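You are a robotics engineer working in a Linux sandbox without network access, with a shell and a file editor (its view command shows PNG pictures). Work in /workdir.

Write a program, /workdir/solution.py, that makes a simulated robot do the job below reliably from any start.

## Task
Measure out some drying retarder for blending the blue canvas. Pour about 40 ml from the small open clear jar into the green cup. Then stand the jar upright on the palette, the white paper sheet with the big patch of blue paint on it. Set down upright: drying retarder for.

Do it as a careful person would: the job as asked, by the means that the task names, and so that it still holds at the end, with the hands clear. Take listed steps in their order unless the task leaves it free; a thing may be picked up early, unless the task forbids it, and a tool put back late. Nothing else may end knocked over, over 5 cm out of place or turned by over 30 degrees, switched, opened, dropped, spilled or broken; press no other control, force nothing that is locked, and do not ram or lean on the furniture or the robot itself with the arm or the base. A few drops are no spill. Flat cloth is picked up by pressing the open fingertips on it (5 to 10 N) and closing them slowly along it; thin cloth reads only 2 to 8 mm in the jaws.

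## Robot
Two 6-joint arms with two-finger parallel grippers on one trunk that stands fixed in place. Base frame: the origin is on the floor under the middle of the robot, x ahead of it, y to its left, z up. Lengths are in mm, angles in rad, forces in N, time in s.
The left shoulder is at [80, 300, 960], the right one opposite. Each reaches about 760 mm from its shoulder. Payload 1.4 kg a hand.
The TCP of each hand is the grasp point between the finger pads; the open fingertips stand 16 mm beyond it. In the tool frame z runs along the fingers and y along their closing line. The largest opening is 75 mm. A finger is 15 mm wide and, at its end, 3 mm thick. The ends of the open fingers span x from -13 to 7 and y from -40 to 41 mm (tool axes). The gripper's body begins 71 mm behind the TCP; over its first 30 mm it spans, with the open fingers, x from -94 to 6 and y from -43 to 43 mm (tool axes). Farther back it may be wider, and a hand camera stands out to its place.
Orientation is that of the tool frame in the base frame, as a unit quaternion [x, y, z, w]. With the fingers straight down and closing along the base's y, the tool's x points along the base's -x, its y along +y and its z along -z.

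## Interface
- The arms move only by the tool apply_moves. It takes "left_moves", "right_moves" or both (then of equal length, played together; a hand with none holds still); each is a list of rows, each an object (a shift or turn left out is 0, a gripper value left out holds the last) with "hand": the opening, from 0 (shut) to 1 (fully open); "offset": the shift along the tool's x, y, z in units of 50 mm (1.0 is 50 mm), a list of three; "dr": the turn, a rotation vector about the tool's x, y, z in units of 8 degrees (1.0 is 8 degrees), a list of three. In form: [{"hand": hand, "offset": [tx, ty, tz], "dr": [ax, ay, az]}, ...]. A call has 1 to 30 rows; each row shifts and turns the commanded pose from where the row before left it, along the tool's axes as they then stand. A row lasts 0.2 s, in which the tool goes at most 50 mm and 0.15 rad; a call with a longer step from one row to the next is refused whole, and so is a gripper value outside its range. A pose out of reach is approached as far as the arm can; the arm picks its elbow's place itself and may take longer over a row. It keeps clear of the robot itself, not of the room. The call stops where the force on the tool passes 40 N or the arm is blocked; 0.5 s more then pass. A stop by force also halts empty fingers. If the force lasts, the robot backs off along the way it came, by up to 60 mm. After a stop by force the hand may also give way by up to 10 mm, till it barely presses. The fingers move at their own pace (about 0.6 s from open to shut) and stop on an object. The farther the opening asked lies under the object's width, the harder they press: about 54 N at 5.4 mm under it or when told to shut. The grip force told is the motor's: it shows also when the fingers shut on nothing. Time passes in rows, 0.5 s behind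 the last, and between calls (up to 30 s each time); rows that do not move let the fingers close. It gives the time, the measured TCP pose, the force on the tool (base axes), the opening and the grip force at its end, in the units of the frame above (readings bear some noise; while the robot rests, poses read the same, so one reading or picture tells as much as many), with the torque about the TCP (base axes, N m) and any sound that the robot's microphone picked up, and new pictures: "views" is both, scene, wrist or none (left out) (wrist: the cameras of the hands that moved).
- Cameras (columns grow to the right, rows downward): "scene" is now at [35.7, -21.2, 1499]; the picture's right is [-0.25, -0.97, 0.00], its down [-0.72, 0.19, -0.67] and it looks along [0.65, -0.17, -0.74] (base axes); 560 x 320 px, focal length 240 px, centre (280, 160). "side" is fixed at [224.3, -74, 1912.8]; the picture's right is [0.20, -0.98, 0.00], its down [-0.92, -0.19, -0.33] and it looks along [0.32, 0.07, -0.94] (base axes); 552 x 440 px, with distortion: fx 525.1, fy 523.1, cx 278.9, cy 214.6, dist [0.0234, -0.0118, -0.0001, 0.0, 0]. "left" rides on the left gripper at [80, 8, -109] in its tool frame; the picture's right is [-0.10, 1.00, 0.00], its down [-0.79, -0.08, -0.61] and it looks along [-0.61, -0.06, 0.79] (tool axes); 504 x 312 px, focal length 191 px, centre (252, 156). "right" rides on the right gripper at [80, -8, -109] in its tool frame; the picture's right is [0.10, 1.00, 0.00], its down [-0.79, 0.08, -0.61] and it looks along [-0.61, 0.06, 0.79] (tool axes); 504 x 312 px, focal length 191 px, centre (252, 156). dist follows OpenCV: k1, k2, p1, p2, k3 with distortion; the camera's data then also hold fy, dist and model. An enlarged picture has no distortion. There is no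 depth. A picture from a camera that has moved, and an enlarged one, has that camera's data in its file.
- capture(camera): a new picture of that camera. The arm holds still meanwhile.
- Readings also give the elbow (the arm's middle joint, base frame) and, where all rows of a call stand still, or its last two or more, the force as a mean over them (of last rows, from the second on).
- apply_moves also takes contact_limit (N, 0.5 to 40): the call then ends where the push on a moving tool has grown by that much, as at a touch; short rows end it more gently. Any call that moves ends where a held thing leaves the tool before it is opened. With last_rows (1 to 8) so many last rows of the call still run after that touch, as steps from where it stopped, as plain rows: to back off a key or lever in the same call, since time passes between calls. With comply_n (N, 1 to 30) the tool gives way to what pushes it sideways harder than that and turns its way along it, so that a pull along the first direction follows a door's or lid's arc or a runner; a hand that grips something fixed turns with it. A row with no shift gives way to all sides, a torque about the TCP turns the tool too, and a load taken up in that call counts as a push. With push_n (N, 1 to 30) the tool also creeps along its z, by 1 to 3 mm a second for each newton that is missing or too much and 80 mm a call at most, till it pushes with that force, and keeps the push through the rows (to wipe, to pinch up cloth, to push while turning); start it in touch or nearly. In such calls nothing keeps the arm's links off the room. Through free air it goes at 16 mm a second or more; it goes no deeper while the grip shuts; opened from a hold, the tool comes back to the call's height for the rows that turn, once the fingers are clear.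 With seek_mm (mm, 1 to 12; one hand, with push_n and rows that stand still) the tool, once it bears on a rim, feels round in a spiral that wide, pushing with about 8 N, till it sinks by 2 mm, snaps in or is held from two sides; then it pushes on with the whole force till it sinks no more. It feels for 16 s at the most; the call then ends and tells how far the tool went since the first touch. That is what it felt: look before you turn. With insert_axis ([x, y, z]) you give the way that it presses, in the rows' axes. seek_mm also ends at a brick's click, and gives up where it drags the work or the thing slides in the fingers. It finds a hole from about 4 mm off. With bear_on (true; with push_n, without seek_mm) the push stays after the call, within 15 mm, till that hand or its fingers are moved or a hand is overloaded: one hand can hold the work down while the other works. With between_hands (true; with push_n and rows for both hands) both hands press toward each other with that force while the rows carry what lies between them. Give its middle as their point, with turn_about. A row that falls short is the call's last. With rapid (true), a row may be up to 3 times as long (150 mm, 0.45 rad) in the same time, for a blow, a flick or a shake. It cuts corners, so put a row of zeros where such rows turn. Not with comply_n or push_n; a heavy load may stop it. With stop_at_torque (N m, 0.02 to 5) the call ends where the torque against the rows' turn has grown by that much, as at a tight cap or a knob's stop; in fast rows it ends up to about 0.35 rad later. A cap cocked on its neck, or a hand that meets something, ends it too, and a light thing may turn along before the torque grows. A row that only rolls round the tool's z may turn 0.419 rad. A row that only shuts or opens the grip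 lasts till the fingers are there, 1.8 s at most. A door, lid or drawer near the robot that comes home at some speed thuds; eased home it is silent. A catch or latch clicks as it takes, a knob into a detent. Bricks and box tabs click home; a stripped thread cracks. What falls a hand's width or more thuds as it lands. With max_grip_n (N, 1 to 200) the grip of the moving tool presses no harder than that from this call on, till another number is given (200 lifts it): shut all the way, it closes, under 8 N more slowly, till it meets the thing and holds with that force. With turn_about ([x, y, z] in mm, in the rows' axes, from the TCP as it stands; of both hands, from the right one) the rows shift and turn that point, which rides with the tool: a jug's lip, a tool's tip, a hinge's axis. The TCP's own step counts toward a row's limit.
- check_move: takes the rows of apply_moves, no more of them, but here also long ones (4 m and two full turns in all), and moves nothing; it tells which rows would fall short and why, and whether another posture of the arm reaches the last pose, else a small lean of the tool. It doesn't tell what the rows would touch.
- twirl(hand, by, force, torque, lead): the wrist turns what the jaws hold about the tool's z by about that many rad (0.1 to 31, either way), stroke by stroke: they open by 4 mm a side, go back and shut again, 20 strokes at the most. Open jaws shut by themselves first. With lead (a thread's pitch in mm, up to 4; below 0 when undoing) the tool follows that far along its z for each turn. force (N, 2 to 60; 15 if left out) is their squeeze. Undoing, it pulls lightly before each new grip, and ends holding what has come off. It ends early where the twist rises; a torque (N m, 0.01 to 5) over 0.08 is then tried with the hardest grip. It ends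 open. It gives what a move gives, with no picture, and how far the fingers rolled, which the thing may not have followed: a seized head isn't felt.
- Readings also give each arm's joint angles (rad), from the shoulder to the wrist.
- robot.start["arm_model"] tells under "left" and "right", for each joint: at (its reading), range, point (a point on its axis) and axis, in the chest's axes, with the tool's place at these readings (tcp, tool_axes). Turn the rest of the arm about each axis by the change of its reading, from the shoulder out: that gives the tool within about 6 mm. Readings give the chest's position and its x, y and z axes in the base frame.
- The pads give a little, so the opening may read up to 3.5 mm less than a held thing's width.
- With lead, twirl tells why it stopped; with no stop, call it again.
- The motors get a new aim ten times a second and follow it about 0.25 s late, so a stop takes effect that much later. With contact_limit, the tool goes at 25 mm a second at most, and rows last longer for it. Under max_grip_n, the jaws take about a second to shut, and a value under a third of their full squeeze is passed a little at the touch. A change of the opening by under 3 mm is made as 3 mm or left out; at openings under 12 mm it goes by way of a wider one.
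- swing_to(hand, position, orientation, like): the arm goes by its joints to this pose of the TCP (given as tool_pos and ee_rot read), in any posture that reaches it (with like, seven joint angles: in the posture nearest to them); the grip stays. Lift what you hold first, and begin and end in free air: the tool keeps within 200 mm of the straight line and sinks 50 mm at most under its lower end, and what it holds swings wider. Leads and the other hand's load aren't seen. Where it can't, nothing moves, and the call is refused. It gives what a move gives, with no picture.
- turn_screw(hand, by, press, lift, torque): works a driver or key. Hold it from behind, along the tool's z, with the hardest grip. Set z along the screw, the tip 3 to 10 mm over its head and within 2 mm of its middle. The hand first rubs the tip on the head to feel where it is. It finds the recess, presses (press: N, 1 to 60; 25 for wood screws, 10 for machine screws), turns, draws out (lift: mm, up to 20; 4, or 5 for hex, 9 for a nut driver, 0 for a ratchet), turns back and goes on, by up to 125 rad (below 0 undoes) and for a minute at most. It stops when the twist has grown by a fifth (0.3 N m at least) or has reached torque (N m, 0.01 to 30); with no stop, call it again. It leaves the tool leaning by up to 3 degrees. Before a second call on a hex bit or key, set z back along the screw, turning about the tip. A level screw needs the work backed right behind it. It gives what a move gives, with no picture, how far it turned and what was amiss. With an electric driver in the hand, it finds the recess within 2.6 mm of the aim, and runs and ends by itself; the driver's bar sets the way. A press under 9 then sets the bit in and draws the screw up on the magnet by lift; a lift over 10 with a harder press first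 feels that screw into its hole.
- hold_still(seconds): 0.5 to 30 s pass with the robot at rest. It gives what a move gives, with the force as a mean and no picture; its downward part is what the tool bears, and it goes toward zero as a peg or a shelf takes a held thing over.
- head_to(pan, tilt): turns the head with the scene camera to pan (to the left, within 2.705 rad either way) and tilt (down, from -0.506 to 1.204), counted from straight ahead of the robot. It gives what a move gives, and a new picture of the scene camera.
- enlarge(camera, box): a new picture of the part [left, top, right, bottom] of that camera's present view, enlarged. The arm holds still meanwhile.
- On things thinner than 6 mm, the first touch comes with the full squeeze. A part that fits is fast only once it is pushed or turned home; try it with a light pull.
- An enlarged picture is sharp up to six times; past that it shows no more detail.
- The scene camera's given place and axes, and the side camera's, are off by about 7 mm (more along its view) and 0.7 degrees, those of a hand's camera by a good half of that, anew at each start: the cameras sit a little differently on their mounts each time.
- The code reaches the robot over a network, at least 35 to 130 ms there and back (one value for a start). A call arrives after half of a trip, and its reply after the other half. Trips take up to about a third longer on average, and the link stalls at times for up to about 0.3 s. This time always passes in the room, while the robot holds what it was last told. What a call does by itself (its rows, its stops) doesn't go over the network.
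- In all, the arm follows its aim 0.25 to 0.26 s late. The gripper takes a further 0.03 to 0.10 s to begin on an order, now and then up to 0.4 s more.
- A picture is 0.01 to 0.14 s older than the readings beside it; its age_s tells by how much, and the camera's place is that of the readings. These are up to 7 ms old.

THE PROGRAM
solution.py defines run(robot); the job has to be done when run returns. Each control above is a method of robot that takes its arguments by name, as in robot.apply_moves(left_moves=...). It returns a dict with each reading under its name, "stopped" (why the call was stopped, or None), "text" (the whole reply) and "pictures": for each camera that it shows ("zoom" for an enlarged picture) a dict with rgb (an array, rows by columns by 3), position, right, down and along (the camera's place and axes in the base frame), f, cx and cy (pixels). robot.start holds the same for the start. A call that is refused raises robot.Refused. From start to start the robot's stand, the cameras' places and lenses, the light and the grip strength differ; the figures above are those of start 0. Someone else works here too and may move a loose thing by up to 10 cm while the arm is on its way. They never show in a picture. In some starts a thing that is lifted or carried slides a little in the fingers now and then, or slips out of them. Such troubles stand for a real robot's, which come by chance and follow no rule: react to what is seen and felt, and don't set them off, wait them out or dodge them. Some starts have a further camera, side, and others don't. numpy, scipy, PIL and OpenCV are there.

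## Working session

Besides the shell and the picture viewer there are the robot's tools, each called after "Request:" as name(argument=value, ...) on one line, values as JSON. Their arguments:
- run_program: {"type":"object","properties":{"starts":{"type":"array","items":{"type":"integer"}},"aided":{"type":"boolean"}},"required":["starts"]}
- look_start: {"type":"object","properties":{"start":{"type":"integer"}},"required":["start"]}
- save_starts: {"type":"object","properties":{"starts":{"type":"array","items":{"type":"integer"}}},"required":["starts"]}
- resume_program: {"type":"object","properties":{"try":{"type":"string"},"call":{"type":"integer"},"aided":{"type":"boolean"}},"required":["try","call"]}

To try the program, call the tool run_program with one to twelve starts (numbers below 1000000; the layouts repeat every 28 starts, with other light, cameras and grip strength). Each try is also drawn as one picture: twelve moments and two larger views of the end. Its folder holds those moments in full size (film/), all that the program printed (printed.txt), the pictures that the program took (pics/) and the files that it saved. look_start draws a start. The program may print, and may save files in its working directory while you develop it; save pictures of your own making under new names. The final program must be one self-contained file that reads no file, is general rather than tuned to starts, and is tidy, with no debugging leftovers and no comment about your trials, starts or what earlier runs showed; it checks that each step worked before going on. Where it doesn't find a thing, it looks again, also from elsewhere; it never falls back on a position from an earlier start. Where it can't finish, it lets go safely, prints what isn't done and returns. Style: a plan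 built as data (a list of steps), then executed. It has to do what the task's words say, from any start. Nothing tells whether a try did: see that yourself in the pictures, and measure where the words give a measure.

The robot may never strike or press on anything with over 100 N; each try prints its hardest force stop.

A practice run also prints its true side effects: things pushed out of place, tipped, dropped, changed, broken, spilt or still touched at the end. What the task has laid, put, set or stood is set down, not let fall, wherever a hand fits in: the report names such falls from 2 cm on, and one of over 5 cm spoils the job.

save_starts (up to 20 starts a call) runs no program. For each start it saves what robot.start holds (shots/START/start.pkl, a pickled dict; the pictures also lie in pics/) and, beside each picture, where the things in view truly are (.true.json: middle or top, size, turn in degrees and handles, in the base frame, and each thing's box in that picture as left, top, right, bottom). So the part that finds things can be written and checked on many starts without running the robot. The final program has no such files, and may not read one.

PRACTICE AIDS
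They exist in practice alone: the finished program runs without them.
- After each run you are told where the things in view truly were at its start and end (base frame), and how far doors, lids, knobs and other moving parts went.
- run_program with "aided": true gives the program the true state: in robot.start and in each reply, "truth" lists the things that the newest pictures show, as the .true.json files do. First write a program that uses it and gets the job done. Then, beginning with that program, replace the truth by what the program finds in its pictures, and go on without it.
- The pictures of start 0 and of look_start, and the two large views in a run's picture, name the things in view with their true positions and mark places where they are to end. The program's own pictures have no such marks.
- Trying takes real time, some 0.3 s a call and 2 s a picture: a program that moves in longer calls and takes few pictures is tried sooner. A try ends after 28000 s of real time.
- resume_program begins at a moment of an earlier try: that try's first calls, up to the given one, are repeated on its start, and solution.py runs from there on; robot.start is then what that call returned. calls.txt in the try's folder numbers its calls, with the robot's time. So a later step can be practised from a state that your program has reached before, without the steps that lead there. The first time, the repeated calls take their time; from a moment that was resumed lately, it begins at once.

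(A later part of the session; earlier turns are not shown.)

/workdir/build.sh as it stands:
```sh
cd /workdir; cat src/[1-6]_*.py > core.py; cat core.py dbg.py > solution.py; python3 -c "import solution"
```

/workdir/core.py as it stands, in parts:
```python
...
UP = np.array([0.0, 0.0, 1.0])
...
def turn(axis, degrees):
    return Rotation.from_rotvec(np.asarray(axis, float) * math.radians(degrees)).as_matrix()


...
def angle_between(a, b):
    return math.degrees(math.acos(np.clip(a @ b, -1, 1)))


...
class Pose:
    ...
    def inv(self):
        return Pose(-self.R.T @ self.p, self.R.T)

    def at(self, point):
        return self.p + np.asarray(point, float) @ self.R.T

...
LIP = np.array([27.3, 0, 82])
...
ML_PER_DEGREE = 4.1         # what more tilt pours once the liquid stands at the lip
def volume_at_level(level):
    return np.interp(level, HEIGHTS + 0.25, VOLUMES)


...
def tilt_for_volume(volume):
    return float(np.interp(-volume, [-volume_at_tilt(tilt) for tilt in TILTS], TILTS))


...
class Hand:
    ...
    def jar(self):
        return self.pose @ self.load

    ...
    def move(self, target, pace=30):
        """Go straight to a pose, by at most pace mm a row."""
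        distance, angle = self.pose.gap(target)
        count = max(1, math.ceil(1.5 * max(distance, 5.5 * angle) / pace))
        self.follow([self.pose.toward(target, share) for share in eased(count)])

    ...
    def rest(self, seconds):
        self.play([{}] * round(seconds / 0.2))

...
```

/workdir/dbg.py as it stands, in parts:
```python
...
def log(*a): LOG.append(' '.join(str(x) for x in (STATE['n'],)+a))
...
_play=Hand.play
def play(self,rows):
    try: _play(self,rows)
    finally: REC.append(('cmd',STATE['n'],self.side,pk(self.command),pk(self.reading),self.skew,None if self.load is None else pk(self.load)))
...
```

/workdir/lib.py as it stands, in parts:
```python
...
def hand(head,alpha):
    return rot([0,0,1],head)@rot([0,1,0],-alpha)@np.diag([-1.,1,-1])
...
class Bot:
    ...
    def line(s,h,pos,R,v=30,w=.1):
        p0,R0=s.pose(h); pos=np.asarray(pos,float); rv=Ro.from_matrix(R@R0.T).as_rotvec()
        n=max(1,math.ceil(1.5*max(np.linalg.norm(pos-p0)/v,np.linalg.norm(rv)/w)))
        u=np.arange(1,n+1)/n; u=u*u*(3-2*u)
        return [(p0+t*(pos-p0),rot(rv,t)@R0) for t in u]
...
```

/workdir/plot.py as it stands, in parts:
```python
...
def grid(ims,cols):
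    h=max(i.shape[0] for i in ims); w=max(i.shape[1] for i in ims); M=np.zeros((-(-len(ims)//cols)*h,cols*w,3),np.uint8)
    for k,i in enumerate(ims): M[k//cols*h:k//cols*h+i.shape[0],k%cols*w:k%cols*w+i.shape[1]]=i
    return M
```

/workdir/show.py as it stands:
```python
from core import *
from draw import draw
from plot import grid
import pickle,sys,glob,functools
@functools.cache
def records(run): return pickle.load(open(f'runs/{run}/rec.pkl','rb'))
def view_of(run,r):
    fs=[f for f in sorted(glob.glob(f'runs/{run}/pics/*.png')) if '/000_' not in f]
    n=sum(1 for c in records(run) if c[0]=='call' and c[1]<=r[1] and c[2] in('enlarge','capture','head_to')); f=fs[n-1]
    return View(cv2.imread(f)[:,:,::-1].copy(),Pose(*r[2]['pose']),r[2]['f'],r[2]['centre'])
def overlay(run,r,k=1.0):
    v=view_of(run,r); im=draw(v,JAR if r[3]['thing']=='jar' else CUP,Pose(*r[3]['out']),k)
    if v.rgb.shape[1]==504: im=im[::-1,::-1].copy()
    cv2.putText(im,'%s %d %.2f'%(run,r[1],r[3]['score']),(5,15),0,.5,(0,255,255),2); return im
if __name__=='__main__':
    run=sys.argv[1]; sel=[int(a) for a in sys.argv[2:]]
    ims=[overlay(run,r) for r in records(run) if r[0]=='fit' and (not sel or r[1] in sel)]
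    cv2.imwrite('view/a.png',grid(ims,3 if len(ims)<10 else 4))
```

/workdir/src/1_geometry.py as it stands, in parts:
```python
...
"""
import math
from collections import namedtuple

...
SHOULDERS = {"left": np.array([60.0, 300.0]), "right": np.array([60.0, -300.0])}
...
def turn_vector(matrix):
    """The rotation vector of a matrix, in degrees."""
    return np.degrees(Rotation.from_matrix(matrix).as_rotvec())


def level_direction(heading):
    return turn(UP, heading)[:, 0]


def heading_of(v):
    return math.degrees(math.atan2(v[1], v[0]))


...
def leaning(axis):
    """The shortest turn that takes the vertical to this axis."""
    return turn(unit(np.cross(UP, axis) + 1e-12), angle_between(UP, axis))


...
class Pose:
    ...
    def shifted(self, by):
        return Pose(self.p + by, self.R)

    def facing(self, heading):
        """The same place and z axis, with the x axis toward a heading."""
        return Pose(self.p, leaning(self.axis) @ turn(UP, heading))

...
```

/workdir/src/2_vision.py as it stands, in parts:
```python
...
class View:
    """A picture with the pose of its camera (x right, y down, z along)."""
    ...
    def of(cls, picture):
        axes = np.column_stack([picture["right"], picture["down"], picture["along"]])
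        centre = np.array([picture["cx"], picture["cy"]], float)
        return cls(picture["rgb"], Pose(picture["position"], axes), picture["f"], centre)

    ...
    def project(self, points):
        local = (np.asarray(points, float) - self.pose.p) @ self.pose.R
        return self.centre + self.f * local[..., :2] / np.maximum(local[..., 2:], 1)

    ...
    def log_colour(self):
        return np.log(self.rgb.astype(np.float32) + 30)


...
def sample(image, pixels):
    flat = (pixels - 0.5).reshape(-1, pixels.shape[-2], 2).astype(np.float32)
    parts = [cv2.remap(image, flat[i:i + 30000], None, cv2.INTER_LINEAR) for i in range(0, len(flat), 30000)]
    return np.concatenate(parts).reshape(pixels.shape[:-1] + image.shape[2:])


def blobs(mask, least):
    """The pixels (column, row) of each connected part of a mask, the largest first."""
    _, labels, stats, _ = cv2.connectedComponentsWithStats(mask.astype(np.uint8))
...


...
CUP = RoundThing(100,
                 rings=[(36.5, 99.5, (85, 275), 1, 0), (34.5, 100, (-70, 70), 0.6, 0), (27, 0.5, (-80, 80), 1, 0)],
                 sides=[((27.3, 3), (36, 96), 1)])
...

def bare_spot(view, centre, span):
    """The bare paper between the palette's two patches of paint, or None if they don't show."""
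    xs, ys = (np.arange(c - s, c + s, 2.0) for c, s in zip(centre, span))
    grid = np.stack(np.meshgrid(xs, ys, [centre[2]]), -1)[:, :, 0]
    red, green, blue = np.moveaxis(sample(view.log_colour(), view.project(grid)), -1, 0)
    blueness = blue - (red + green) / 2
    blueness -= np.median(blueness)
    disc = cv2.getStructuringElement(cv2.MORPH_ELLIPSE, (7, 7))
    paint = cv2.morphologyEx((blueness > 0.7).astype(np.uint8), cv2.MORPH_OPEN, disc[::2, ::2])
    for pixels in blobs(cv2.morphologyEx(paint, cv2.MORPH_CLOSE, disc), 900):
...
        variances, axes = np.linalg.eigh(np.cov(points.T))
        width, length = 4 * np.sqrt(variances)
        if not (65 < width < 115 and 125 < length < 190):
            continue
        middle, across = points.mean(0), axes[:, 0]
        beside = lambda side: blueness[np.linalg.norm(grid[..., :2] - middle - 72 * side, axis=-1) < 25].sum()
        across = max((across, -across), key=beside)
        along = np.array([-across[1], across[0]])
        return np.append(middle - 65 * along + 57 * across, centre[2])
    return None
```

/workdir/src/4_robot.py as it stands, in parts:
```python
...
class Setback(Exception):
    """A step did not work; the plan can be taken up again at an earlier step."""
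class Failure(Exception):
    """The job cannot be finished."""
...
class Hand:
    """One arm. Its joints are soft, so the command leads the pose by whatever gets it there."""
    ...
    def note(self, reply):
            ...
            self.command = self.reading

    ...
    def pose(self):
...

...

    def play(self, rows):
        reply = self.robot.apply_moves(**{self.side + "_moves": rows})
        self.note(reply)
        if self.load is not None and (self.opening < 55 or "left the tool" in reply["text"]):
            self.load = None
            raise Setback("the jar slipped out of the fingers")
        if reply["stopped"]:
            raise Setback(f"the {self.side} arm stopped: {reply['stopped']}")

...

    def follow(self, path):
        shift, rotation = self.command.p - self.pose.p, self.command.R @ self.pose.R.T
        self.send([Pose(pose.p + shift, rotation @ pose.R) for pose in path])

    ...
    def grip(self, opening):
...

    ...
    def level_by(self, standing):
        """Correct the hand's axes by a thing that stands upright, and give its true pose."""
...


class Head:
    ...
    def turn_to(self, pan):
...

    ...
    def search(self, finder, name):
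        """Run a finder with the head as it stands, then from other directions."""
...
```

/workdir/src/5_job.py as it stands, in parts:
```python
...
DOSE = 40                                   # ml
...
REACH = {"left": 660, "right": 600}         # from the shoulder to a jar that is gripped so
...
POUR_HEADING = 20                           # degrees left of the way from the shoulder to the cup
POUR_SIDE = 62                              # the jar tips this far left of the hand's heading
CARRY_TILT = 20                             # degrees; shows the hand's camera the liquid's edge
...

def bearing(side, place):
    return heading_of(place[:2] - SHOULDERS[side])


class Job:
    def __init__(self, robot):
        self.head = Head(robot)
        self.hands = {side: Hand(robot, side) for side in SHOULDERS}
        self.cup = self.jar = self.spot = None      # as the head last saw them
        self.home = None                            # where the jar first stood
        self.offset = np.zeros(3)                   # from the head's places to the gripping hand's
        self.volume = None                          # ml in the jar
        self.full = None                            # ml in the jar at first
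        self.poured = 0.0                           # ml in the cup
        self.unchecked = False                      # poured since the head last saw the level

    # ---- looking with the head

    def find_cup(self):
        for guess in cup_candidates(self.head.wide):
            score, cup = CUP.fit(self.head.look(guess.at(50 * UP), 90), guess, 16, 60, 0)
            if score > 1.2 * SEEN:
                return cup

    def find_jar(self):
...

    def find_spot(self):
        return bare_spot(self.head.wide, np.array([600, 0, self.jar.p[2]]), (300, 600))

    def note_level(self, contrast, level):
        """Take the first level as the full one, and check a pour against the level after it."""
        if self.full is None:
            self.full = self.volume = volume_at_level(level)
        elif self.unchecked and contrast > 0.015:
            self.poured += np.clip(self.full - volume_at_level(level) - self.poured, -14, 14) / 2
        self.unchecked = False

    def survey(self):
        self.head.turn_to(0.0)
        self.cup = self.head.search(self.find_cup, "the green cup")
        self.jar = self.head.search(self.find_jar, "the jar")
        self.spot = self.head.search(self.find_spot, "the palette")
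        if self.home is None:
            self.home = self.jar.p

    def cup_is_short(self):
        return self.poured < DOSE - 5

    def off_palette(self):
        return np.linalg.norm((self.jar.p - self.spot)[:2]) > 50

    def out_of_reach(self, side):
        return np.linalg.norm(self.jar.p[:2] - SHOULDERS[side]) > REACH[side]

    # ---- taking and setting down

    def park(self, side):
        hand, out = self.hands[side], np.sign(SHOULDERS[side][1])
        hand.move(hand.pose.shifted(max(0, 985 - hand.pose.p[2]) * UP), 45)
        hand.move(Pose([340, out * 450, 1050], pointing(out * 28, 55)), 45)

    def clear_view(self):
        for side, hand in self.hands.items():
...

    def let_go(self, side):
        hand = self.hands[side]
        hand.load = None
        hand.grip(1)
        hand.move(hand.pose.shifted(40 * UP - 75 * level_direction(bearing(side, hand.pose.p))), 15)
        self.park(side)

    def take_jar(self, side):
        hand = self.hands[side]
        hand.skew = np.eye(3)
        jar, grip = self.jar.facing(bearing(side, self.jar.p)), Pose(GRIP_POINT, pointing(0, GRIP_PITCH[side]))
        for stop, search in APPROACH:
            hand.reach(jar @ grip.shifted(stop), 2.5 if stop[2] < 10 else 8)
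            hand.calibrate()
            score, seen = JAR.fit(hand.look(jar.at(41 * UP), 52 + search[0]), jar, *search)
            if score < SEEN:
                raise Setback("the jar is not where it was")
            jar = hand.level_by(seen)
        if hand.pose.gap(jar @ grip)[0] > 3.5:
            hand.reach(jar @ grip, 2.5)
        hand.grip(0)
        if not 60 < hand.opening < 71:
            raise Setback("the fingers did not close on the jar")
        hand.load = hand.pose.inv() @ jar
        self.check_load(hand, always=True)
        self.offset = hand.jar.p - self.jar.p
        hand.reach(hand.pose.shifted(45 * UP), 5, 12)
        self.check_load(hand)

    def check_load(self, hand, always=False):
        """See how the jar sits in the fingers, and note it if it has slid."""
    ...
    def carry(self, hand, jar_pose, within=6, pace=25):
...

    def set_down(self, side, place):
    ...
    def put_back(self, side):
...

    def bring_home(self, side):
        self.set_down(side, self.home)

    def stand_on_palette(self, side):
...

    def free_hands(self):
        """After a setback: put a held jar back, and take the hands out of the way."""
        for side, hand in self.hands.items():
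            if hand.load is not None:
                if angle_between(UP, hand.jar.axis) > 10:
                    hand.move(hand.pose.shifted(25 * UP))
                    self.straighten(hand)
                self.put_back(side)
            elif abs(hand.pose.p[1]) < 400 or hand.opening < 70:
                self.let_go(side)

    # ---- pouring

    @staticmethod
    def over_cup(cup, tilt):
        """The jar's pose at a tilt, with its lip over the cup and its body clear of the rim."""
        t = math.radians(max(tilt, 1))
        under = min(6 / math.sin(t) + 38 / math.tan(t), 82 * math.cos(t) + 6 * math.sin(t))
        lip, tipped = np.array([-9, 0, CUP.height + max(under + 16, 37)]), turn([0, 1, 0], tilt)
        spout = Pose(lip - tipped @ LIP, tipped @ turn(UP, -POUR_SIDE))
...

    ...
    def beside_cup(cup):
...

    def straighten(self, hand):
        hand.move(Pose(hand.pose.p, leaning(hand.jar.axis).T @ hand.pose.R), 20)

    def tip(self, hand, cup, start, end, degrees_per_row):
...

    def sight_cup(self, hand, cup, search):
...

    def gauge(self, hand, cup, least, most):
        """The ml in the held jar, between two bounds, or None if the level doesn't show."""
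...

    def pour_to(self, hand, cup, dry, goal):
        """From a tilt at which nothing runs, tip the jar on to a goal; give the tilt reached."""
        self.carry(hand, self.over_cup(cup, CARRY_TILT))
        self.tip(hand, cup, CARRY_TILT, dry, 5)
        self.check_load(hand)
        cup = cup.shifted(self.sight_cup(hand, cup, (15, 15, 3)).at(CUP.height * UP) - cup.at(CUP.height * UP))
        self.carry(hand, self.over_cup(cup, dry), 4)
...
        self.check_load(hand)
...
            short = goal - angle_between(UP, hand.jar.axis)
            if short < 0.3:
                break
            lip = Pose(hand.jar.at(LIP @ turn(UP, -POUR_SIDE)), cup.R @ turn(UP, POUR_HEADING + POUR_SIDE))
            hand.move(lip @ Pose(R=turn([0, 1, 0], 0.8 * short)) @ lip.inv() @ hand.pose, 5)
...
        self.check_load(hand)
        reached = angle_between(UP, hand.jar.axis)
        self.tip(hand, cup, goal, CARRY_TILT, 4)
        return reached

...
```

View /workdir/view/a.png

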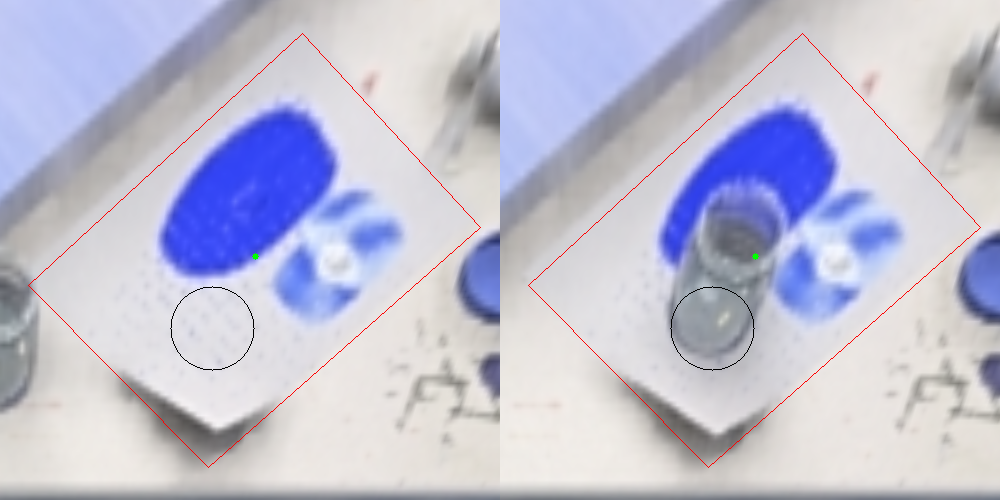

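```bash
cd /workdir && python3 - <<'EOF'
s=open('src/2_vision.py').read()
old=s[s.index("        points = grid[pixels[:, 1].astype(int)"):s.index("        variances, axes")]
s=s.replace(old,'''        hull = cv2.fillConvexPoly(np.zeros_like(paint), cv2.convexHull(pixels.astype(np.int32)), 1)
        points = grid[hull > 0, :2]
''')
s=s.replace("blobs(cv2.morphologyEx(paint, cv2.MORPH_CLOSE, disc), 1200)","blobs(cv2.morphologyEx(paint, cv2.MORPH_CLOSE, disc), 900)")
s=s.replace("middle - 88 * along + 55 * across","middle - 65 * along + 57 * across")
open('src/2_vision.py','w').write(s)
s=open('src/5_job.py').read()
s=s.replace("np.array([600, 0, self.cup.p[2]]), (300, 600))","np.array([600, 0, self.jar.p[2]]), (300, 600))")
s=s.replace("self.set_down(side, np.append(self.spot[:2], self.jar.p[2]))","self.set_down(side, self.spot)")
old=s[s.index("        self.tip(hand, cup, dry, goal - 1.5, 1.5)"):s.index("        reached = angle_between")]
s=s.replace(old,'''        self.tip(hand, cup, dry, goal - 2.5, 1.5)
        self.check_load(hand)
        for _ in range(7):
            short = goal - angle_between(UP, hand.jar.axis)
            if short < 0.3:
                break
            lip = Pose(hand.jar.at(LIP @ turn(UP, -POUR_SIDE)), cup.R @ turn(UP, POUR_HEADING + POUR_SIDE))
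            hand.move(lip @ Pose(R=turn([0, 1, 0], 0.8 * short)) @ lip.inv() @ hand.pose, 5)
        hand.rest(3)
        self.check_load(hand)
''')
open('src/5_job.py','w').write(s)
EOF
sh build.sh; cat > t21.py <<'EOF'
from show import *
import json
np.set_printoptions(precision=1,suppress=True,linewidth=200)
for run in sys.argv[1:]:
    out=[]
    for f in sorted(glob.glob(f'runs/{run}/pics/*_scene.png'))[1:]:
        j=json.load(open(f[:-3]+'json')); j['rgb']=cv2.imread(f)[:,:,::-1].copy(); v=View.of(j)
        out.append(bare_spot(v,np.array([600,0,860]),(300,600)))
    print(run,*[o if o is None else o[:2] for o in out])
EOF
python3 t21.py 015_start{1,8,9,10,11,12} 014_start{2,3,4} 013_start0
```

```text
015_start1 [ 542.  -201.7] [ 541.8 -201.3] [ 550.7 -191.9]
015_start8 [ 493.6 -206.6] [ 493.6 -206.8] [ 493.7 -206.8] [ 502.1 -197.3]
015_start9 [ 560.9 -207.8] [ 560.7 -208.2] [ 570.7 -197.9]
015_start10 [ 565.7 -264.4] [ 565.7 -264.1] [ 575.4 -254.4]
015_start11 [ 553.7 -205.5] [ 553.7 -205.5] [ 553.7 -205.3] [ 563.3 -195.3]
015_start12 [ 540.8 -255.4] [ 540.9 -255. ] [ 550.  -244.9]
014_start2 [ 558.5 -272.1] [ 558.5 -272. ] [ 569.  -261.5]
014_start3 [ 580.  -302.1] [ 580. -302.] [ 589.3 -291.5]
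014_start4 [ 542.2 -195.3] [ 542.2 -195.2] [ 551.5 -185.2]
013_start0 [ 611.8 -315.1] [ 611.9 -314.5] [ 622.3 -304.1]
```

```bash
cd /workdir && python3 - <<'EOF'
s=open('src/2_vision.py').read()
old=s[s.index("def bare_spot(view"):s.index("    blueness = blue -")]
s=s.replace(old,'''def table_map(view, centre, span):
    """Points of the table, 2 mm apart, within a span (x, y) of a centre, and their colours."""
    xs, ys = (np.arange(c - s, c + s, 2.0) for c, s in zip(centre, span))
    grid = np.stack(np.meshgrid(xs, ys, [centre[2]]), -1)[:, :, 0]
    return grid, sample(view.log_colour(), view.project(grid))


def free_place(view, near, allowed):
    """The allowed place, not far from a given one, that has the barest table around it."""
    grid, colours = table_map(view, near, (220, 220))
    distance = np.linalg.norm(grid - near, axis=-1)
    table = np.percentile(colours[distance < 90], 70, axis=0)
    disc = cv2.getStructuringElement(cv2.MORPH_ELLIPSE, (55, 55)).astype(np.float32)
    clutter = cv2.filter2D(np.float32(np.abs(colours - table).max(2) > 0.2), -1, disc / disc.sum())
    cost = np.where(allowed(grid) & (distance < 160), clutter + distance / 3000, 1)
    return grid.reshape(-1, 3)[cost.argmin()] if cost.min() < 0.2 else None


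def bare_spot(view, centre, span):
    """The bare paper between the palette's two patches of paint, or None if they don't show."""
    grid, colours = table_map(view, centre, span)
    red, green, blue = np.moveaxis(colours, -1, 0)
''')
open('src/2_vision.py','w').write(s)

s=open('src/4_robot.py').read()
old=s[s.index("    def play(self, rows):"):s.index("    def follow(self")]
s=s.replace(old,'''    def play(self, rows, command=None):
        try:
            reply = self.robot.apply_moves(**{self.side + "_moves": rows})
        except self.robot.Refused as refusal:
            raise Setback(f"a move was refused: {refusal}") from refusal
        self.command = command or self.command
        self.note(reply)
        if self.load is not None and (self.opening < 55 or "left the tool" in reply["text"]):
            self.load = None
            raise Setback("the jar slipped out of the fingers")
        if reply["stopped"]:
            raise Setback(f"the {self.side} arm stopped: {reply['stopped']}")

    def send(self, commands):
        steps = [a.inv() @ b for a, b in zip([self.command] + commands, commands)]
        for first in range(0, len(steps), 30):
            part = steps[first:first + 30]
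            rows = [{"offset": (s.p / 50).tolist(), "dr": (turn_vector(s.R) / 8).tolist()} for s in part]
            self.play(rows, functools.reduce(Pose.__matmul__, part, self.command))

''')
open('src/4_robot.py','w').write(s)
s=open('src/1_geometry.py').read()
s=s.replace("import math\n","import functools\nimport math\n",1)
open('src/1_geometry.py','w').write(s)

s=open('src/5_job.py').read()
def sub(a,b,new):
    global s
    i=s.index(a); j=s.index(b,i); s=s[:i]+new+s[j:]
sub("def bearing","    # ---- looking with the head",'''def bearing(side, place):
    return heading_of(place[:2] - SHOULDERS[side])


def beyond_reach(side, place):
    return np.linalg.norm(place[..., :2] - SHOULDERS[side], axis=-1) - REACH[side]


class Job:
    def __init__(self, robot):
        self.head = Head(robot)
        self.hands = {side: Hand(robot, side) for side in SHOULDERS}
        self.busy = None                            # the side of the hand that is over the table
        self.cup = self.jar = self.spot = None      # as the head last saw them
        self.relay = None                           # a free place that both hands reach
        self.offset = np.zeros(3)                   # from the head's places to the gripping hand's
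        self.full = None                            # ml in the jar at first
        self.poured = 0.0                           # ml in the cup
        self.unmeasured = False                     # whether that is only an estimate

''')
sub("    def find_spot","    # ---- taking and setting down",'''    def find_spot(self):
        spot = bare_spot(self.head.wide, np.array([600, 0, self.jar.p[2]]), (300, 600))
        if spot is not None:
            return spot - np.clip(beyond_reach("right", spot) + 20, 0, 45) * level_direction(bearing("right", spot))

    def find_relay(self):
        return free_place(self.head.wide, self.jar.p,
                          lambda places: np.maximum(*(beyond_reach(side, places) for side in REACH)) < -20)

    def note_level(self, contrast, level):
        if self.full is None:
            self.full = volume_at_level(level)
        elif self.unmeasured and 0.015 < contrast < 0.1:
            self.poured = self.full - volume_at_level(level)
        self.unmeasured = False

    def survey(self):
        self.head.turn_to(0.0)
        self.cup = self.head.search(self.find_cup, "the green cup")
        self.jar = self.head.search(self.find_jar, "the jar")
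        self.spot = self.head.search(self.find_spot, "the palette")

    def choose_relay(self, side):
        self.relay = self.head.search(self.find_relay, f"a free place for the {side} hand to leave the jar")

    def cup_is_short(self):
        return self.poured < DOSE - 5

    def off_palette(self):
        return np.linalg.norm(self.jar.p - self.spot) > 40

''')
sub("    def let_go","        hand.skew = np.eye(3)",'''    def let_go(self, side):
        hand = self.hands[side]
        hand.load = None
        hand.grip(1)
        hand.move(hand.pose.shifted(40 * UP - 75 * level_direction(bearing(side, hand.pose.p))), 15)
        self.park(side)
        self.busy = None

    def take_jar(self, side):
        hand, self.busy = self.hands[side], side
''')
sub("    def bring_home","    def stand_on_palette",'''    def pass_on(self, side):
        self.set_down(side, self.relay)

''')
sub("    def free_hands","    # ---- pouring",'''    def free_hand(self):
        """After a setback: put a held jar back, and take the hand out of the way."""
        if self.busy is None:
            return
        hand = self.hands[self.busy]
        if hand.load is None:
            return self.let_go(self.busy)
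        hand.move(Pose(hand.pose.p + 30 * UP, leaning(hand.jar.axis).T @ hand.pose.R))
        self.put_back(self.busy)

''')
sub("    def straighten","    def tip","")
i=s.index("    def pour_to"); s=s[:i]+'''    def line_up(self, hand, cup, dry):
        """Bring the lip over the cup at a tilt at which nothing runs; give the cup as seen there."""
        self.carry(hand, self.over_cup(cup, CARRY_TILT))
        self.tip(hand, cup, CARRY_TILT, dry, 5)
        self.check_load(hand)
        cup = cup.shifted(self.sight_cup(hand, cup, (15, 15, 3)).at(CUP.height * UP) - cup.at(CUP.height * UP))
        self.carry(hand, self.over_cup(cup, dry), 4)
        return cup

    def pour_to(self, hand, cup, dry, goal):
        """Tip the jar on to a goal, let it run out and tip it back; give the tilt reached."""
        self.tip(hand, cup, dry, goal - 2.5, 1.5)
        self.check_load(hand)
        for _ in range(7):
            short = goal - angle_between(UP, hand.jar.axis)
            if short < 0.3:
                break
            lip = Pose(hand.jar.at(LIP @ turn(UP, -POUR_SIDE)), cup.R @ turn(UP, POUR_HEADING + POUR_SIDE))
            hand.move(lip @ Pose(R=turn([0, 1, 0], 0.8 * short)) @ lip.inv() @ hand.pose, 5)
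        hand.rest(3)
        self.check_load(hand)
        reached = angle_between(UP, hand.jar.axis)
        self.tip(hand, cup, reached, CARRY_TILT, 4)
        return reached

    def pour(self, side):
        """Pour well short of the dose first, then add what the level shows to be missing."""
        hand = self.hands[side]
        cup = self.cup.shifted(self.offset).facing(bearing(side, self.cup.p))
        hand.move(hand.pose.shifted(85 * UP - 50 * level_direction(bearing(side, hand.jar.p))))
        self.carry(hand, self.beside_cup(cup))
        cup = hand.level_by(self.sight_cup(hand, cup, (40, 30, 6)))
        volume = self.full - self.poured
        volume = self.gauge(hand, cup, volume - 12, volume + 7) or self.gauge(hand, cup, 45, 110) or volume
        total, portion = volume + self.poured, max(DOSE - self.poured - 12, 0)
        tilt = tilt_for_volume(volume - portion - 5)
        for _ in range(4):
            volume = total - self.poured
            dry = tilt_for_volume(volume) - 8
            cup = self.line_up(hand, cup, dry)
            self.poured, self.unmeasured = self.poured + portion, True
            tilt = self.pour_to(hand, cup, dry, tilt)
            left = self.gauge(hand, cup, volume - portion - 20, volume + 3)
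            if left is not None:
                self.poured, self.unmeasured = total - left, False
            portion = DOSE - self.poured
            if portion < 3:
                break
            tilt += portion / ML_PER_DEGREE
        hand.move(Pose(hand.pose.p, leaning(hand.jar.axis).T @ hand.pose.R), 20)


'''
open('src/5_job.py','w').write(s)
EOF
cat > src/6_plan.py <<'EOF'
# ------------------------------------------------------------------ the plan

Step = namedtuple("Step", "what due hand actions")

PLAN = [
    Step("bring the jar to the left hand",
         lambda job: job.cup_is_short() and beyond_reach("left", job.jar.p) > 0,
         "right", [Job.choose_relay, Job.take_jar, Job.pass_on]),
    Step(f"pour {DOSE} ml into the green cup",
         Job.cup_is_short,
         "left", [Job.take_jar, Job.pour, Job.put_back]),
    Step("bring the jar to the right hand",
         lambda job: job.off_palette() and beyond_reach("right", job.jar.p) > 0,
         "left", [Job.choose_relay, Job.take_jar, Job.pass_on]),
    Step("stand the jar on the palette",
         Job.off_palette,
         "right", [Job.take_jar, Job.stand_on_palette]),
]
ROUNDS = 12


def execute(job):
    """Look, do the first step that is due, and look again, until none is left."""
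    job.clear_view()
    for _ in range(ROUNDS):
        try:
            job.free_hand()
            job.survey()
            step = next((step for step in PLAN if step.due(job)), None)
            if step is None:
                return
            for action in step.actions:
                action(job, step.hand)
        except Setback as setback:
            print(f"Setback: {setback}.")
    raise Failure("there were too many setbacks")


def give_up(job, trouble):
    for _ in range(3):
        with contextlib.suppress(Setback):
            job.free_hand()
    to_do = [step.what for step in PLAN if job.spot is None or step.due(job)]
    print(f"Stopped, as {trouble}. Not done: {'; '.join(to_do) or 'the last check'}.")


def run(robot):
    job = Job(robot)
    try:
        execute(job)
    except (Failure, Setback, robot.Refused) as trouble:
        give_up(job, trouble)
    else:
        print(f"Done: {job.poured:.0f} ml are in the green cup and the jar stands on the palette.")
EOF
sed -i 's/^import functools$/import contextlib\nimport functools/' src/1_geometry.py
sed -i 's/^def play(self,rows):/def play(self,rows,command=None):/; s/try: _play(self,rows)/try: _play(self,rows,command)/' dbg.py
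sh build.sh
cat > t22.py <<'EOF'
from show import *
import json
np.set_printoptions(precision=1,suppress=True,linewidth=200)
ims=[]
for run,J in (('013_start0',(543,-119)),('015_start9',(493,-19)),('015_start10',(493,-69)),('015_start8',(443,-19))):
    f=sorted(glob.glob(f'runs/{run}/pics/*_scene.png'))[-1]; j=json.load(open(f[:-3]+'json')); j['rgb']=cv2.imread(f)[:,:,::-1].copy(); v=View.of(j)
    xs,ys=np.meshgrid(np.arange(750,300,-1.5),np.arange(350,-450,-1.5),indexing='ij'); P=np.dstack([xs,ys,0*xs+860])
    im=sample(v.rgb,v.project(P))[:,:,::-1].copy(); px=lambda p:(int((350-p[1])/1.5),int((750-p[0])/1.5))
    for d in ((0,-100),(30,-90),(-40,-90),(-20,95),(-50,70)):
        near=np.array([J[0]+d[0],J[1]+d[1],860.]); p=free_place(v,near,lambda q:np.maximum(*(beyond_reach(s,q) for s in REACH))<-20)
        print(run,near[:2],[round(float(beyond_reach(s,near))) for s in REACH],p)
        if p is not None: cv2.circle(im,px(p),22,(0,0,255),1); cv2.line(im,px(near),px(p),(0,128,0),1)
    ims.append(im)
cv2.imwrite('view/a.png',grid(ims,2))
EOF
python3 t22.py
```

```text
013_start0 [ 543. -219.] [49, -110] [ 515. -149.  860.]
013_start0 [ 573. -209.] [63, -79] [ 515. -149.  860.]
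013_start0 [ 503. -209.] [15, -148] [ 515. -149.  860.]
013_start0 [523. -24.] [-95, -61] [513. -80. 860.]
013_start0 [493. -49.] [-104, -100] [515. -81. 860.]
015_start9 [ 493. -119.] [-57, -131] [497. -63. 860.]
015_start9 [ 523. -109.] [-42, -99] [547. -97. 860.]
015_start9 [ 453. -109.] [-93, -163] [463. -67. 860.]
015_start9 [473.  76.] [-190, -41] [461.  36. 860.]
015_start9 [443.  51.] [-203, -80] [461.  35. 860.]
015_start10 [ 493. -169.] [-22, -148] [ 473. -119.  860.]
015_start10 [ 523. -159.] [-8, -116] [ 539. -121.  860.]
015_start10 [ 453. -159.] [-56, -182] [ 471. -121.  860.]
015_start10 [473.  26.] [-164, -74] [469. -22. 860.]
015_start10 [443.   1.] [-174, -113] [469. -21. 860.]
015_start8 [ 443. -119.] [-92, -176] [491. -95. 860.]
015_start8 [ 473. -109.] [-79, -145] [ 495. -101.  860.]
015_start8 [ 403. -109.] [-126, -207] [403. -65. 860.]
015_start8 [423.  76.] [-233, -77] [401.  18. 860.]
015_start8 [393.  51.] [-244, -116] [401.  19. 860.]
```

View /workdir/view/a.png

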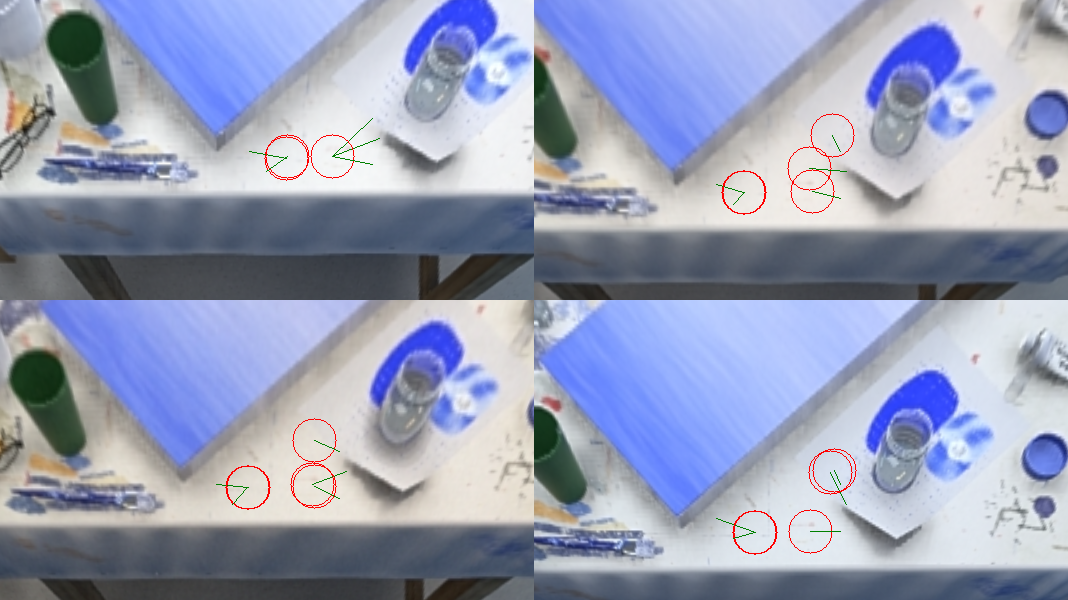

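```bash
cd /workdir && cat > inject.py <<'EOF'


# ---- development: wrong beliefs, to exercise the recovery paths
RNG=np.random.default_rng(); INJ={'round':0,'pour':0,'spot':0}
_survey=Job.survey
def off(d):
    a=RNG.uniform(0,360); return d*level_direction(a)
def survey(self):
    _survey(self); INJ['round']+=1; k=INJ['round']
    if k==1: d=np.array([RNG.uniform(-30,20),RNG.choice([-1,1])*RNG.uniform(70,95),0]); self.jar=self.jar.shifted(d); log('INJ jar',d)
    if k==2: d=off(90); self.cup=self.cup.shifted(d); log('INJ cup',d)
    if k==3: d=off(40); self.cup=self.cup.shifted(d); log('INJ cup',d)
    if not self.cup_is_short() and not INJ['spot']:
        INJ['spot']=1; self.spot=self.spot+[45,-45,0]; log('INJ spot')
Job.survey=survey
_rest=Hand.rest
def rest(self,s):
    _rest(self,s)
    if s==3 and not INJ['pour']: INJ['pour']=1; raise Setback('injected while pouring')
Hand.rest=rest
EOF
cat core.py dbg.py inject.py > solution.py
```

```text
(no output)
```

Request:
run_program(starts=[13,14,15,16], aided=true)

```text
start 13: the program ran to its end; ended at 275 s after 196 calls; force stops 0; side effects: none; picture: runs/016_start13/film.png
truly, at the start (base frame, mm): drying retarder jar middle [493.0, -19.0, 901.0], turned 82.0 degrees; mixing cup middle [530.0, 300.0, 910.0], turned 90.0 degrees; palette sheet middle [595.0, -224.0, 862.0], its own corners [[773.0, -262.0, 860.0], [572.0, -43.0, 860.0], [426.0, -187.0, 896.0], [618.0, -404.0, 860.0]], 100% lying open; blue flat brush middle [440.0, 289.0, 866.0], turned -94.0 degrees; blue flat brush bristles middle [433.0, 184.0, 864.0], turned to 0.3 degrees (shut 0.0, open 55.0); reading glasses middle [473.0, 409.0, 876.0], turned 139.0 degrees; drying retarder jar lid middle [565.0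, -419.0, 867.0], turned 90.0 degrees; glasses right arm middle [477.0, 421.0, 865.0], turned to 0.0 degrees (shut 0.0, open 87.0); glasses left arm middle [491.0, 421.0, 865.0], turned to -0.0 degrees (shut 0.0, open 77.0); clear dust cap middle [662.0, -370.0, 876.0], turned 90.0 degrees; titanium white tube cap middle [725.0, -386.0, 880.0], turned 78.0 degrees; titanium white paint tube middle [707.0, -448.0, 871.0], turned 78.0 degrees; rinse water tub middle [645.0, 431.0, 919.0], turned 147.0 degrees
truly, at the end (base frame, mm): drying retarder jar middle [602.0, -248.0, 901.0], turned 71.0 degrees; mixing cup middle [530.0, 300.0, 910.0], turned 90.0 degrees; palette sheet middle [595.0, -224.0, 862.0], its own corners [[773.0, -262.0, 860.0], [572.0, -43.0, 860.0], [426.0, -187.0, 896.0], [618.0, -404.0, 860.0]], 100% lying open; reading glasses middle [473.0, 409.0, 876.0], turned 139.0 degrees; glasses right arm middle [477.0, 421.0, 865.0], turned to 0.0 degrees (shut 0.0, open 87.0); glasses left arm middle [491.0, 421.0, 865.0], turned to -0.0 degrees (shut 0.0, open 77.0); drying retarder jar lid middle [565.0, -419.0, 867.0], turned 90.0 degrees; blue flat brush middle [440.0, 289.0, 866.0], turned -94.0 degrees; rinse water tub middle [645.0, 431.0, 919.0], turned 147.0 degrees; blue flat brush bristles middle [433.0, 184.0, 864.0], turned to 0.3 degrees (shut 0.0, open 55.0); clear dust cap middle [662.0, -370.0, 876.0], turned 90.0 degrees; titanium white paint tube middle [707.0, -448.0, 871.0], turned 78.0 degrees; titanium white tube cap middle [725.0, -386.0, 880.0], turned 78.0 degrees
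truly, parts that move: blue flat brush bristles turns from 0 (shut) to 55 (open) degrees: 0.3 at the start, 0.3 to 0.3 on the way, 0.3 at the end; glasses right arm turns from 0 (shut) to 87 (open) degrees: 0 at the start, 0 to 0 on the way, 0 at the end; glasses left arm turns from 0 (shut) to 77 (open) degrees: -0 at the start, -0 to -0 on the way, -0 at the end; mist bottle button slides from 0 (shut) to 6 (open) mm: -0 at the start, -0 to -0 on the way, -0 at the end
Setback: the jar is not where it was.
Setback: the cup is not where it was.
Setback: injected while pouring.
Stopped, as the palette is nowhere to be seen. Not done: the last check.

start 14: the program ran to its end; ended at 154 s after 108 calls; force stops 0; side effects: cup green tipped; cup green was pushed out of place; picture: runs/016_start14/film.png
truly, at the start (base frame, mm): drying retarder jar middle [493.0, -69.0, 901.0], turned 82.0 degrees; mixing cup middle [530.0, 250.0, 910.0], turned 90.0 degrees; palette sheet middle [595.0, -274.0, 862.0], its own corners [[773.0, -312.0, 860.0], [572.0, -93.0, 860.0], [426.0, -237.0, 896.0], [618.0, -454.0, 860.0]], 100% lying open; blue flat brush middle [440.0, 239.0, 866.0], turned -94.0 degrees; reading glasses middle [473.0, 359.0, 876.0], turned 139.0 degrees; glasses right arm middle [477.0, 371.0, 865.0], turned to 0.0 degrees (shut 0.0, open 87.0); glasses left arm middle [491.0, 371.0, 865.0], turned to -0.0 degrees (shut 0.0, open 77.0); blue flat brush bristles middle [433.0, 134.0, 864.0], turned to 0.3 degrees (shut 0.0, open 55.0); drying retarder jar lid middle [565.0, -469.0, 867.0], turned 90.0 degrees; clear dust cap middle [662.0, -420.0, 876.0], turned 90.0 degrees; rinse water tub middle [645.0, 381.0, 919.0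], turned 147.0 degrees; titanium white tube cap middle [725.0, -436.0, 880.0], turned 78.0 degrees; titanium white paint tube middle [707.0, -498.0, 871.0], turned 78.0 degrees
truly, at the end (base frame, mm): drying retarder jar middle [508.0, -72.0, 901.0], turned 84.0 degrees; mixing cup middle [561.0, 311.0, 892.0], turned 153.0 degrees; palette sheet middle [595.0, -274.0, 862.0], its own corners [[773.0, -312.0, 860.0], [572.0, -93.0, 860.0], [426.0, -237.0, 896.0], [618.0, -454.0, 860.0]], 100% lying open; reading glasses middle [473.0, 359.0, 876.0], turned 139.0 degrees; glasses right arm middle [477.0, 371.0, 865.0], turned to 0.0 degrees (shut 0.0, open 87.0); glasses left arm middle [491.0, 371.0, 865.0], turned to -0.0 degrees (shut 0.0, open 77.0); drying retarder jar lid middle [565.0, -469.0, 867.0], turned 90.0 degrees; blue flat brush middle [440.0, 239.0, 866.0], turned -94.0 degrees; rinse water tub middle [645.0, 381.0, 919.0], turned 147.0 degrees; clear dust cap middle [662.0, -420.0, 876.0], turned 90.0 degrees; blue flat brush bristles middle [433.0, 134.0, 864.0], turned to 0.3 degrees (shut 0.0, open 55.0); titanium white paint tube middle [707.0, -498.0, 871.0], turned 78.0 degrees; titanium white tube cap middle [725.0, -436.0, 880.0], turned 78.0 degrees
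truly, parts that move: glasses right arm turns from 0 (shut) to 87 (open) degrees: 0 at the start, 0 to 0 on the way, 0 at the end; glasses left arm turns from 0 (shut) to 77 (open) degrees: -0 at the start, -0 to -0 on the way, -0 at the end; blue flat brush bristles turns from 0 (shut) to 55 (open) degrees: 0.3 at the start, 0.3 to 0.3 on the way, 0.3 at the end; mist bottle button slides from 0 (shut) to 6 (open) mm: -0 at the start, -0 to -0 on the way, -0 at the end
Setback: the jar is not where it was.
Setback: the cup is not where it was.
Setback: the cup is not where it was.
Stopped, as the green cup is nowhere to be seen. Not done: pour 40 ml into the green cup; stand the jar on the palette.

start 15: the program ran to its end; ended at 365 s after 251 calls; force stops 0; side effects: none; picture: runs/016_start15/film.png
truly, at the start (base frame, mm): drying retarder jar middle [493.0, -19.0, 901.0], turned 82.0 degrees; mixing cup middle [530.0, 300.0, 910.0], turned 90.0 degrees; palette sheet middle [595.0, -224.0, 862.0], its own corners [[773.0, -262.0, 860.0], [572.0, -43.0, 860.0], [426.0, -187.0, 896.0], [618.0, -404.0, 860.0]], 100% lying open; blue flat brush middle [440.0, 289.0, 866.0], turned -94.0 degrees; blue flat brush bristles middle [433.0, 184.0, 864.0], turned to 0.3 degrees (shut 0.0, open 55.0); reading glasses middle [473.0, 409.0, 876.0], turned 139.0 degrees; drying retarder jar lid middle [565.0, -419.0, 867.0], turned 90.0 degrees; glasses right arm middle [477.0, 421.0, 865.0], turned to 0.0 degrees (shut 0.0, open 87.0); glasses left arm middle [491.0, 421.0, 865.0], turned to -0.0 degrees (shut 0.0, open 77.0); clear dust cap middle [662.0, -370.0, 876.0], turned 90.0 degrees; titanium white tube cap middle [725.0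, -386.0, 880.0], turned 78.0 degrees; titanium white paint tube middle [707.0, -448.0, 871.0], turned 78.0 degrees; rinse water tub middle [645.0, 431.0, 919.0], turned 147.0 degrees
truly, at the end (base frame, mm): drying retarder jar middle [555.0, -216.0, 901.0], turned 58.0 degrees; mixing cup middle [529.0, 303.0, 910.0], turned 87.0 degrees; palette sheet middle [596.0, -224.0, 862.0], its own corners [[773.0, -262.0, 860.0], [573.0, -43.0, 860.0], [427.0, -187.0, 897.0], [618.0, -404.0, 860.0]], 100% lying open; reading glasses middle [473.0, 409.0, 876.0], turned 139.0 degrees; glasses right arm middle [477.0, 421.0, 865.0], turned to 0.0 degrees (shut 0.0, open 87.0); glasses left arm middle [491.0, 421.0, 865.0], turned to -0.0 degrees (shut 0.0, open 77.0); blue flat brush middle [440.0, 289.0, 866.0], turned -94.0 degrees; drying retarder jar lid middle [565.0, -419.0, 867.0], turned 90.0 degrees; blue flat brush bristles middle [433.0, 184.0, 864.0], turned to 0.3 degrees (shut 0.0, open 55.0); rinse water tub middle [645.0, 431.0, 919.0], turned 147.0 degrees; clear dust cap middle [663.0, -370.0, 876.0], turned 89.0 degrees; titanium white paint tube middle [707.0, -448.0, 871.0], turned 78.0 degrees; titanium white tube cap middle [725.0, -386.0, 880.0], turned 78.0 degrees
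truly, parts that move: blue flat brush bristles turns from 0 (shut) to 55 (open) degrees: 0.3 at the start, 0.3 to 0.3 on the way, 0.3 at the end; glasses right arm turns from 0 (shut) to 87 (open) degrees: 0 at the start, 0 to 0 on the way, 0 at the end; glasses left arm turns from 0 (shut) to 77 (open) degrees: -0 at the start, -0 to -0 on the way, -0 at the end; mist bottle button slides from 0 (shut) to 6 (open) mm: -0 at the start, -0 to -0 on the way, -0 at the end
Setback: the jar is not where it was.
Setback: the cup is not where it was.
Setback: injected while pouring.
Done: 39 ml are in the green cup and the jar stands on the palette.

start 16: the program ran to its end; ended at 364 s after 264 calls; force stops 0; side effects: none; picture: runs/016_start16/film.png
truly, at the start (base frame, mm): drying retarder jar middle [493.0, -69.0, 901.0], turned 82.0 degrees; mixing cup middle [530.0, 250.0, 910.0], turned 90.0 degrees; palette sheet middle [595.0, -274.0, 862.0], its own corners [[773.0, -312.0, 860.0], [572.0, -93.0, 860.0], [426.0, -237.0, 896.0], [618.0, -454.0, 860.0]], 100% lying open; blue flat brush middle [440.0, 239.0, 866.0], turned -94.0 degrees; reading glasses middle [473.0, 359.0, 876.0], turned 139.0 degrees; glasses right arm middle [477.0, 371.0, 865.0], turned to 0.0 degrees (shut 0.0, open 87.0); glasses left arm middle [491.0, 371.0, 865.0], turned to -0.0 degrees (shut 0.0, open 77.0); blue flat brush bristles middle [433.0, 134.0, 864.0], turned to 0.3 degrees (shut 0.0, open 55.0); drying retarder jar lid middle [565.0, -469.0, 867.0], turned 90.0 degrees; clear dust cap middle [662.0, -420.0, 876.0], turned 90.0 degrees; rinse water tub middle [645.0, 381.0, 919.0], turned 147.0 degrees; titanium white tube cap middle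 [725.0, -436.0, 880.0], turned 78.0 degrees; titanium white paint tube middle [707.0, -498.0, 871.0], turned 78.0 degrees
truly, at the end (base frame, mm): drying retarder jar middle [553.0, -268.0, 901.0], turned 51.0 degrees; mixing cup middle [530.0, 250.0, 910.0], turned 90.0 degrees; palette sheet middle [596.0, -274.0, 862.0], its own corners [[773.0, -313.0, 860.0], [573.0, -93.0, 860.0], [427.0, -237.0, 897.0], [618.0, -454.0, 860.0]], 100% lying open; reading glasses middle [473.0, 359.0, 876.0], turned 139.0 degrees; glasses right arm middle [477.0, 371.0, 865.0], turned to 0.0 degrees (shut 0.0, open 87.0); glasses left arm middle [491.0, 371.0, 865.0], turned to -0.0 degrees (shut 0.0, open 77.0); drying retarder jar lid middle [565.0, -469.0, 867.0], turned 90.0 degrees; blue flat brush middle [440.0, 239.0, 866.0], turned -94.0 degrees; rinse water tub middle [645.0, 381.0, 919.0], turned 147.0 degrees; clear dust cap middle [662.0, -420.0, 876.0], turned 90.0 degrees; blue flat brush bristles middle [433.0, 134.0, 864.0], turned to 0.3 degrees (shut 0.0, open 55.0); titanium white paint tube middle [707.0, -498.0, 871.0], turned 78.0 degrees; titanium white tube cap middle [725.0, -436.0, 880.0], turned 78.0 degrees
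truly, parts that move: glasses right arm turns from 0 (shut) to 87 (open) degrees: 0 at the start, 0 to 0 on the way, 0 at the end; glasses left arm turns from 0 (shut) to 77 (open) degrees: -0 at the start, -0 to -0 on the way, -0 at the end; blue flat brush bristles turns from 0 (shut) to 55 (open) degrees: 0.3 at the start, 0.3 to 0.3 on the way, 0.3 at the end; mist bottle button slides from 0 (shut) to 6 (open) mm: -0 at the start, -0 to -0 on the way, -0 at the end
Setback: the jar is not where it was.
Setback: the cup is not where it was.
Setback: injected while pouring.
Done: 37 ml are in the green cup and the jar stands on the palette.
```

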